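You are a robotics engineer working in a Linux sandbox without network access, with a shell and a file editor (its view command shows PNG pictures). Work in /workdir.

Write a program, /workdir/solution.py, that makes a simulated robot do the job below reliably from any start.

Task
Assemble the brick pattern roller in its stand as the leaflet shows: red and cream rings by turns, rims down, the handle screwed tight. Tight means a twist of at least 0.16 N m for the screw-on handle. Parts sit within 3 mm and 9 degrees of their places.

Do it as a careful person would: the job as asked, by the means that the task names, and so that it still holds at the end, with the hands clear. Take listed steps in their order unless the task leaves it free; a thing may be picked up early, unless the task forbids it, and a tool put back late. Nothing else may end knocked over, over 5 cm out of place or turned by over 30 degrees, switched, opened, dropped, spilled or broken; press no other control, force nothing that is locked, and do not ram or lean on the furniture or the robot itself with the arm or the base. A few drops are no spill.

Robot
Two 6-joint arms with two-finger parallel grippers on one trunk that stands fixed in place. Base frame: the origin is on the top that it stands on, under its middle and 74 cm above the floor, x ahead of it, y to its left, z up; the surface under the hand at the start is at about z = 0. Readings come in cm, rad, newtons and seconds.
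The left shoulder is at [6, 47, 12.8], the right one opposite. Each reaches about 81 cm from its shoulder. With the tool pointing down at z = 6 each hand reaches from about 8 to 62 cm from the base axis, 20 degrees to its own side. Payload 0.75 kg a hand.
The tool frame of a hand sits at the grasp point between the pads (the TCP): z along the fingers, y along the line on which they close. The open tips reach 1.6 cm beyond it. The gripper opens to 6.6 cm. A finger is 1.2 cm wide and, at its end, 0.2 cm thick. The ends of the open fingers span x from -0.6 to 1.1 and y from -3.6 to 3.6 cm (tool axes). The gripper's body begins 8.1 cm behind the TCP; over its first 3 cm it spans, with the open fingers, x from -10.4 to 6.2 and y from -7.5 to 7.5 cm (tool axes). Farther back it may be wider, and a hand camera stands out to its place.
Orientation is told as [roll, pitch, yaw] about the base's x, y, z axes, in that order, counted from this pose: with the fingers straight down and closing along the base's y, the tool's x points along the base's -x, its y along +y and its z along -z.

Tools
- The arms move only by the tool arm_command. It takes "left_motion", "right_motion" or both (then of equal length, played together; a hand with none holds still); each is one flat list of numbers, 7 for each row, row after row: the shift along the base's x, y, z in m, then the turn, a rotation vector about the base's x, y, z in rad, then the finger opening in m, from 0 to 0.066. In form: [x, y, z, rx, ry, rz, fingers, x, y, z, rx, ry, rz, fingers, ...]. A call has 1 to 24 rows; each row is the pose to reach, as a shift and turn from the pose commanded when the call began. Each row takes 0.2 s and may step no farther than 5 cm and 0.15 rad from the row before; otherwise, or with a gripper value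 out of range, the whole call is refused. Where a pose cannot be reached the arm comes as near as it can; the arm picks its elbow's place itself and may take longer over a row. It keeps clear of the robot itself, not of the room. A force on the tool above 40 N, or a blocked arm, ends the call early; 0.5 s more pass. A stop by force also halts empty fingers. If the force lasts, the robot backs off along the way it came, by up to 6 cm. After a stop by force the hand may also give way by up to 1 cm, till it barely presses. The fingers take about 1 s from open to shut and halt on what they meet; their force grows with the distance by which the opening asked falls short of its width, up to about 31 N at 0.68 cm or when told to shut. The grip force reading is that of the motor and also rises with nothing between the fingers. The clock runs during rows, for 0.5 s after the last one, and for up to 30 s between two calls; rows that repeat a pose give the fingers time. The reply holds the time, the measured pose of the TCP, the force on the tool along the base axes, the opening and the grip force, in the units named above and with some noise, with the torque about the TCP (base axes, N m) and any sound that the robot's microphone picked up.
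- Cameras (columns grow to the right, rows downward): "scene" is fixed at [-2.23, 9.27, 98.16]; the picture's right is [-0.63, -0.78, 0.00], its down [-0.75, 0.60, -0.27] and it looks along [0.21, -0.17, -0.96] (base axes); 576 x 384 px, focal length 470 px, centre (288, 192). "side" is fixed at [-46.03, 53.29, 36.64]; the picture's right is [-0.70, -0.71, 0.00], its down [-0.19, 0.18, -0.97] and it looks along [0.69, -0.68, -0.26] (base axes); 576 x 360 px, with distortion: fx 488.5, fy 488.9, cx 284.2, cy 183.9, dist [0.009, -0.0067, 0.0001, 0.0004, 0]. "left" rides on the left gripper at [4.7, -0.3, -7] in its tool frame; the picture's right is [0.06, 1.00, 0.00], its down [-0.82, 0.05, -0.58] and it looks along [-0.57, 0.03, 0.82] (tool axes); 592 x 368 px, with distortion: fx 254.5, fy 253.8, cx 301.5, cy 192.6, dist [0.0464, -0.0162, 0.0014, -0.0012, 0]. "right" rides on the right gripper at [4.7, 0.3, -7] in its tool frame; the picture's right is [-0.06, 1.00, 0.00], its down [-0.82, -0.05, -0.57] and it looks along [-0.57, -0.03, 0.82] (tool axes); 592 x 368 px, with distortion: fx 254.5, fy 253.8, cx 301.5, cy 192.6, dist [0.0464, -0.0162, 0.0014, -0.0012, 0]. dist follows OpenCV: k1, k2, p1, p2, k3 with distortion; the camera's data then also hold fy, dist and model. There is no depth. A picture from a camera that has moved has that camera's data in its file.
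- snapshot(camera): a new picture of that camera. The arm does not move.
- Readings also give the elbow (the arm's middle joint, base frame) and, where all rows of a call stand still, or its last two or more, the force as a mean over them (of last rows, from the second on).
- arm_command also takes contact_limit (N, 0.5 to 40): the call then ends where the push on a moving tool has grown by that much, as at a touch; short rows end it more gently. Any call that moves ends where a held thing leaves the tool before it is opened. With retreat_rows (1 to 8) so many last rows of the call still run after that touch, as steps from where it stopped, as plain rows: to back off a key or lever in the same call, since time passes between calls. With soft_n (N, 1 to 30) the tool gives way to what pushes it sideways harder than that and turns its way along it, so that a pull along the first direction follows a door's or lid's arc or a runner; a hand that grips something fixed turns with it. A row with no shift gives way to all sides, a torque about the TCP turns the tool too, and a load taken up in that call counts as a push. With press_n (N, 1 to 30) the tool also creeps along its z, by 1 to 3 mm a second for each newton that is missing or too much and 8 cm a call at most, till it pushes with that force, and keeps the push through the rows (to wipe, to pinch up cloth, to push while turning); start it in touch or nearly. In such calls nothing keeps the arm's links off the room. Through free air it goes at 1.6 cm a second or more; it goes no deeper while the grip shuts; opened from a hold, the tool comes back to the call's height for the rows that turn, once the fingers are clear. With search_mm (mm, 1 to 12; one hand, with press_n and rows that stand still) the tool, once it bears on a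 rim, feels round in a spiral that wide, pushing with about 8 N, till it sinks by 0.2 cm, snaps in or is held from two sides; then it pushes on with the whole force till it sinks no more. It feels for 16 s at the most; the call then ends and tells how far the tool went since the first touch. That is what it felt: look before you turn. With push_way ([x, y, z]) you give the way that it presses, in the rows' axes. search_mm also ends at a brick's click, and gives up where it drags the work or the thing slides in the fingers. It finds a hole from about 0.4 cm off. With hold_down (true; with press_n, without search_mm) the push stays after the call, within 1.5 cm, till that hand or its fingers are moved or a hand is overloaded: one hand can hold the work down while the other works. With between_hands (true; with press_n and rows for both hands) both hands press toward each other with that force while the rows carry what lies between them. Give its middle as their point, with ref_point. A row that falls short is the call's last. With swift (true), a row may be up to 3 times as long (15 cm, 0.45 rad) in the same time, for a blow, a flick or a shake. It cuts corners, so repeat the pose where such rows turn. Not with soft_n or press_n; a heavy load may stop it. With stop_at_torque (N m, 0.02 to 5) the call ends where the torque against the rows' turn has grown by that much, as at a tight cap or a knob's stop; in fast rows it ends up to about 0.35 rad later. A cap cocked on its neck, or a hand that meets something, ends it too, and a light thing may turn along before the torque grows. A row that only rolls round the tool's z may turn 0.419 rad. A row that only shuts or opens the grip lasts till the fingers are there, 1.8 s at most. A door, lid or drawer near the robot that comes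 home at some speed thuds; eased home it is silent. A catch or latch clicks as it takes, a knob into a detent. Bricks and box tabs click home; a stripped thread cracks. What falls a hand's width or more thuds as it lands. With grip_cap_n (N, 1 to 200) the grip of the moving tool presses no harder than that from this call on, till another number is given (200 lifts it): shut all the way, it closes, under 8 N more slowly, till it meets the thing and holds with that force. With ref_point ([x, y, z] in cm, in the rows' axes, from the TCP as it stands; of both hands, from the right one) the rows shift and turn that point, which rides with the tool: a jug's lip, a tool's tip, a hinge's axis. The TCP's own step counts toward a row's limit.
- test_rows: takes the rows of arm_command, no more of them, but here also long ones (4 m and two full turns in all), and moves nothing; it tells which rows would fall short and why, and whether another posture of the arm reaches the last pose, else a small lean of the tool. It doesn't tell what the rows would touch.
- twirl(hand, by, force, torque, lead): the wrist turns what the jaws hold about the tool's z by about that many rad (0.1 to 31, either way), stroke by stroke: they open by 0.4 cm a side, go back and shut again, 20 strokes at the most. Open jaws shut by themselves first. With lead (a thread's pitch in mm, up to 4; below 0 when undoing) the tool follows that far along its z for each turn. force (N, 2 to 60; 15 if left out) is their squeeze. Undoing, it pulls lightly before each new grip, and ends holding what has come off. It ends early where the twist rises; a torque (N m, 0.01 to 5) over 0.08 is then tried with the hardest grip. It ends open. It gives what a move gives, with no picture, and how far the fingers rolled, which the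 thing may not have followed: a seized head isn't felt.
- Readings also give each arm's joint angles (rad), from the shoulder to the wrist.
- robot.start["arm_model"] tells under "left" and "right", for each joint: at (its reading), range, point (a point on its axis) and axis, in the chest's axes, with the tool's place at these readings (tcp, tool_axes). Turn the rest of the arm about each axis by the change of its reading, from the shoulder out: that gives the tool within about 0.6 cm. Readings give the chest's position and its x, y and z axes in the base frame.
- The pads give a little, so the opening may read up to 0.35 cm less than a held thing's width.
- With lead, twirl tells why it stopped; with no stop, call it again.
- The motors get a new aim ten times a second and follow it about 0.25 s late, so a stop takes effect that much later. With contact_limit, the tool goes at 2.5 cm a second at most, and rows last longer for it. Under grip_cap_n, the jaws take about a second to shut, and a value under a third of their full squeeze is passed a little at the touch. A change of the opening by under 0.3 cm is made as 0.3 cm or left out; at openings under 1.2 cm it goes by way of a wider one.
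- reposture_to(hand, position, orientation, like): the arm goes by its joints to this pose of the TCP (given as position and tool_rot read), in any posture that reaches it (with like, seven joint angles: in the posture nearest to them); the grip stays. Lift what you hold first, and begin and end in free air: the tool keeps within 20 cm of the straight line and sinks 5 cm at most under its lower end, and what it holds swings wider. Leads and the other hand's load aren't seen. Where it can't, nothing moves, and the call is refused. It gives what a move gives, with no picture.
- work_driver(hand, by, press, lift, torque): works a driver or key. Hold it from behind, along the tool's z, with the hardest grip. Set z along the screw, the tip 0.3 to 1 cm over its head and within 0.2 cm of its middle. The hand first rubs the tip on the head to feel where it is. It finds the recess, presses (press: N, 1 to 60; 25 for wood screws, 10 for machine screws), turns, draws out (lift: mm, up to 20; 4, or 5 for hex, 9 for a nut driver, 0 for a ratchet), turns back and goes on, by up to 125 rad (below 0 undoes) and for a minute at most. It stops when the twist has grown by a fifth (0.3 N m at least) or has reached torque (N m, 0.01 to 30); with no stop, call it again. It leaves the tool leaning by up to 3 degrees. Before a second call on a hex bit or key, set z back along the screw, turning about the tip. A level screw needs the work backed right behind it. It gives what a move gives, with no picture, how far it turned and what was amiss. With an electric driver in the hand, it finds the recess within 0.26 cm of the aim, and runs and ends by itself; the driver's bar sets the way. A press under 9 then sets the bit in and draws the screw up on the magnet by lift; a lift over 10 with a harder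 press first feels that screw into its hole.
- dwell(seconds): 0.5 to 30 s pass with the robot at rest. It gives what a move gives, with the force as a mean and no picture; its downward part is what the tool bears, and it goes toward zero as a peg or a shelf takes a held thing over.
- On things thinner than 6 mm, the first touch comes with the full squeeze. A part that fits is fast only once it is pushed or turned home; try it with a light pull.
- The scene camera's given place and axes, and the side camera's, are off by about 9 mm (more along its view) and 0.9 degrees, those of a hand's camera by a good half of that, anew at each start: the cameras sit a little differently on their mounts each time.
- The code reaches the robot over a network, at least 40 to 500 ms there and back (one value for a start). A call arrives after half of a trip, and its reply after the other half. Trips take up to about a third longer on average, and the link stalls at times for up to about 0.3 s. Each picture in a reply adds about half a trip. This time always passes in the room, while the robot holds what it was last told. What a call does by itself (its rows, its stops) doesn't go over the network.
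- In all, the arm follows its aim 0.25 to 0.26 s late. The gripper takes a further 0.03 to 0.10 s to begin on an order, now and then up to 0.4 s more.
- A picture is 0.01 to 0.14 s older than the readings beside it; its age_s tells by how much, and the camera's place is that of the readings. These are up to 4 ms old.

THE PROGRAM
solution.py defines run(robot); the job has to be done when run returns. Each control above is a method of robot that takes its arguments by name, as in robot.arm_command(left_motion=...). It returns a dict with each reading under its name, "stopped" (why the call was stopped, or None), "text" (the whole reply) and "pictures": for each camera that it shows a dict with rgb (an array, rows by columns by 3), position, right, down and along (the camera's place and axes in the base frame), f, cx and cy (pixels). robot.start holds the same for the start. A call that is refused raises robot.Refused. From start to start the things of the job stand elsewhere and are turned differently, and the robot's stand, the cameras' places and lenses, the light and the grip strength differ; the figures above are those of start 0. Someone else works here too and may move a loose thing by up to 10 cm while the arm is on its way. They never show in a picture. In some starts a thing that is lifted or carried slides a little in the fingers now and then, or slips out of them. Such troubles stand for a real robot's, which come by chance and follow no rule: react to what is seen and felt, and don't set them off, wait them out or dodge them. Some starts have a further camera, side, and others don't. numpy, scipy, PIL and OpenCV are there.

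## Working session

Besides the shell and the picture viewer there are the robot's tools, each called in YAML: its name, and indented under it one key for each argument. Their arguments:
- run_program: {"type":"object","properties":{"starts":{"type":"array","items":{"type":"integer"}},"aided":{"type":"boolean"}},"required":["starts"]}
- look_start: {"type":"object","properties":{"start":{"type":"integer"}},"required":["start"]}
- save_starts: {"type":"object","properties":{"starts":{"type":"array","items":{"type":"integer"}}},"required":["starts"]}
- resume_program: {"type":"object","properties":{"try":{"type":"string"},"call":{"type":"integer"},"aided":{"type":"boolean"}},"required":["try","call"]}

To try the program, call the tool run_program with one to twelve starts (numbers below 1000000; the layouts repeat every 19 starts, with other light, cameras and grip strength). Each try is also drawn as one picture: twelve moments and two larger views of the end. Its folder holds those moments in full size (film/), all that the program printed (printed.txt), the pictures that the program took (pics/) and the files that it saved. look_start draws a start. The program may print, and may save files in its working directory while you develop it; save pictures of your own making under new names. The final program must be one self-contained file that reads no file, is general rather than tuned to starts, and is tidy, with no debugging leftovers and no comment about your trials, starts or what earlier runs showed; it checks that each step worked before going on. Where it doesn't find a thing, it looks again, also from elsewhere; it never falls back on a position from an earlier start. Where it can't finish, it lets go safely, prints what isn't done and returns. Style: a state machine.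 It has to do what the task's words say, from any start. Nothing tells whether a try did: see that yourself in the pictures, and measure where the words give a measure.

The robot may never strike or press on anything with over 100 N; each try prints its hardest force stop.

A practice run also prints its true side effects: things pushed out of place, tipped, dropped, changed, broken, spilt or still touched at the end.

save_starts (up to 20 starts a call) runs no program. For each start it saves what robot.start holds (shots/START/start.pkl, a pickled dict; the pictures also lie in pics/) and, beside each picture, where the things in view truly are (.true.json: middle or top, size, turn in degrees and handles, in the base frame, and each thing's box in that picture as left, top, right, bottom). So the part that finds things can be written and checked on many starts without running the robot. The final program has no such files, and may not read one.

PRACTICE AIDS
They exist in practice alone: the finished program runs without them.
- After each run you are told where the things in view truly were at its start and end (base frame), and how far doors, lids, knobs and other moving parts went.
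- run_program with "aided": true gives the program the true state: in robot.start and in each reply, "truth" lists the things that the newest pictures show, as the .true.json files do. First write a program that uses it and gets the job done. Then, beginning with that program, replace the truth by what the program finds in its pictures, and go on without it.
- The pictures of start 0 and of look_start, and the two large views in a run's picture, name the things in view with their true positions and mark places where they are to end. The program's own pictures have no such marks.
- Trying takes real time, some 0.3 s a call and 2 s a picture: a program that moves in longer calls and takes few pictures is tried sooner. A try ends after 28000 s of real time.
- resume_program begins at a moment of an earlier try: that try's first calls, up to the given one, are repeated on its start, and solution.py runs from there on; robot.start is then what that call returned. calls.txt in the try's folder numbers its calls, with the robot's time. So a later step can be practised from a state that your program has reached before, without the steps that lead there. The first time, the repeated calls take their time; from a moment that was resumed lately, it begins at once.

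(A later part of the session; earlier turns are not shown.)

View /workdir/v/ends_060.png

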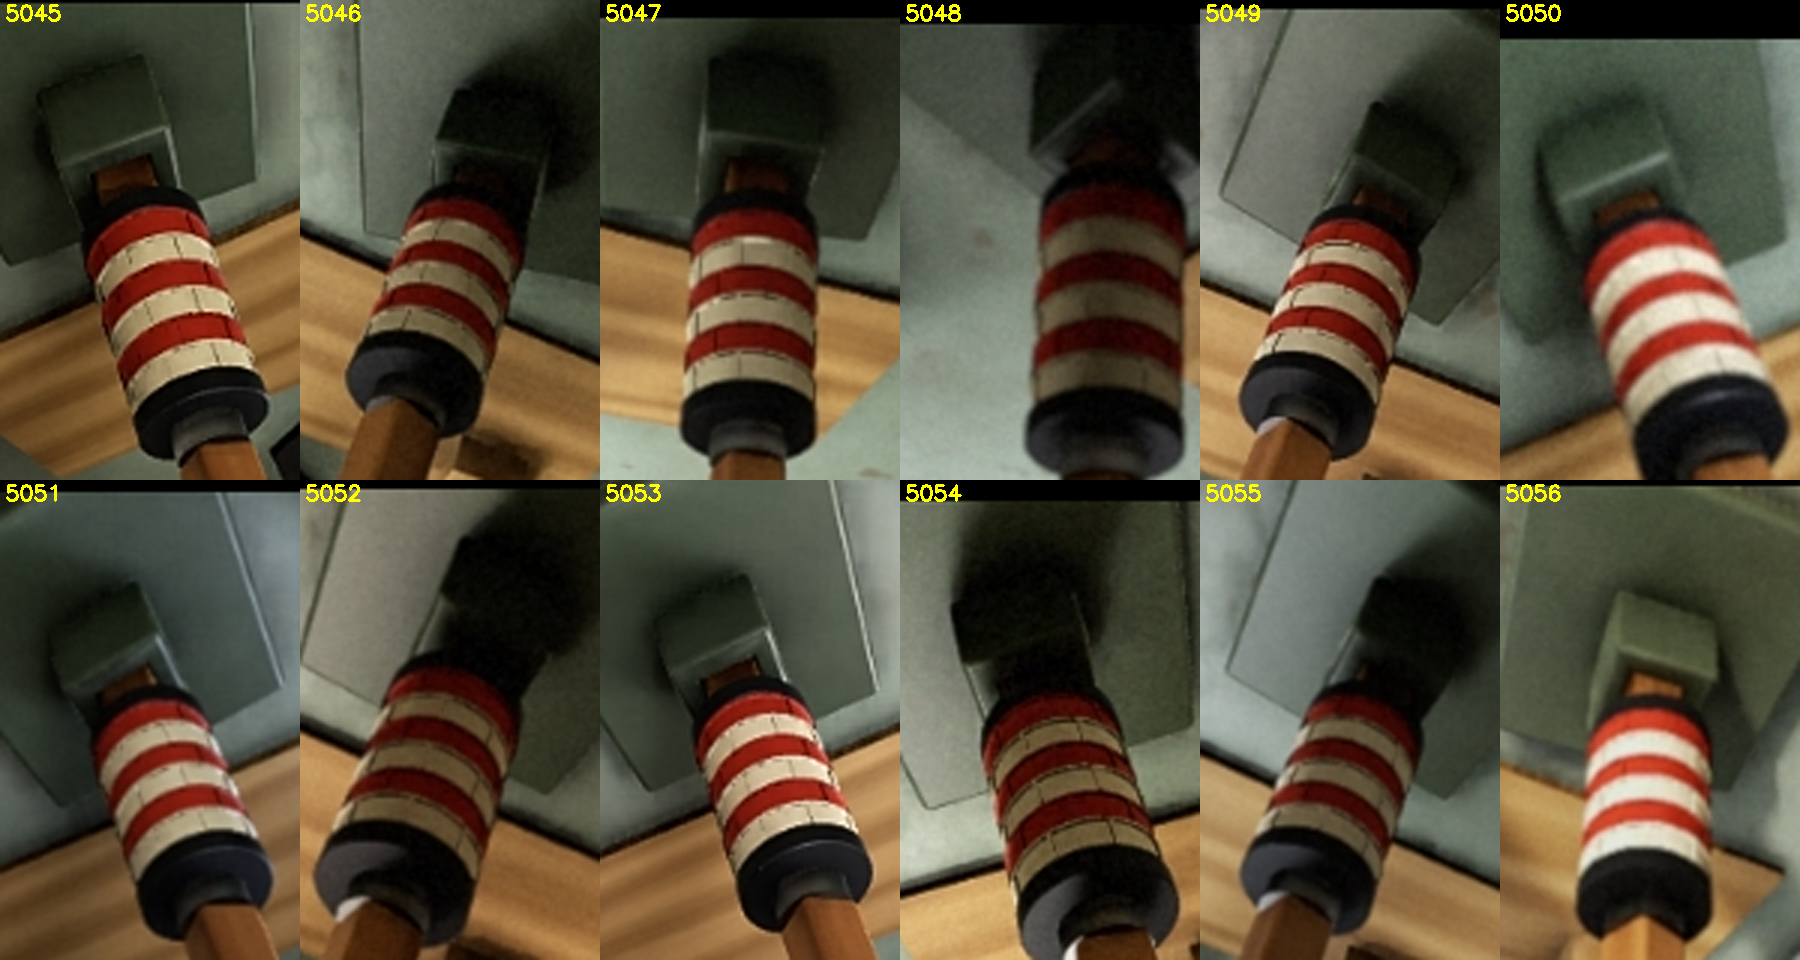

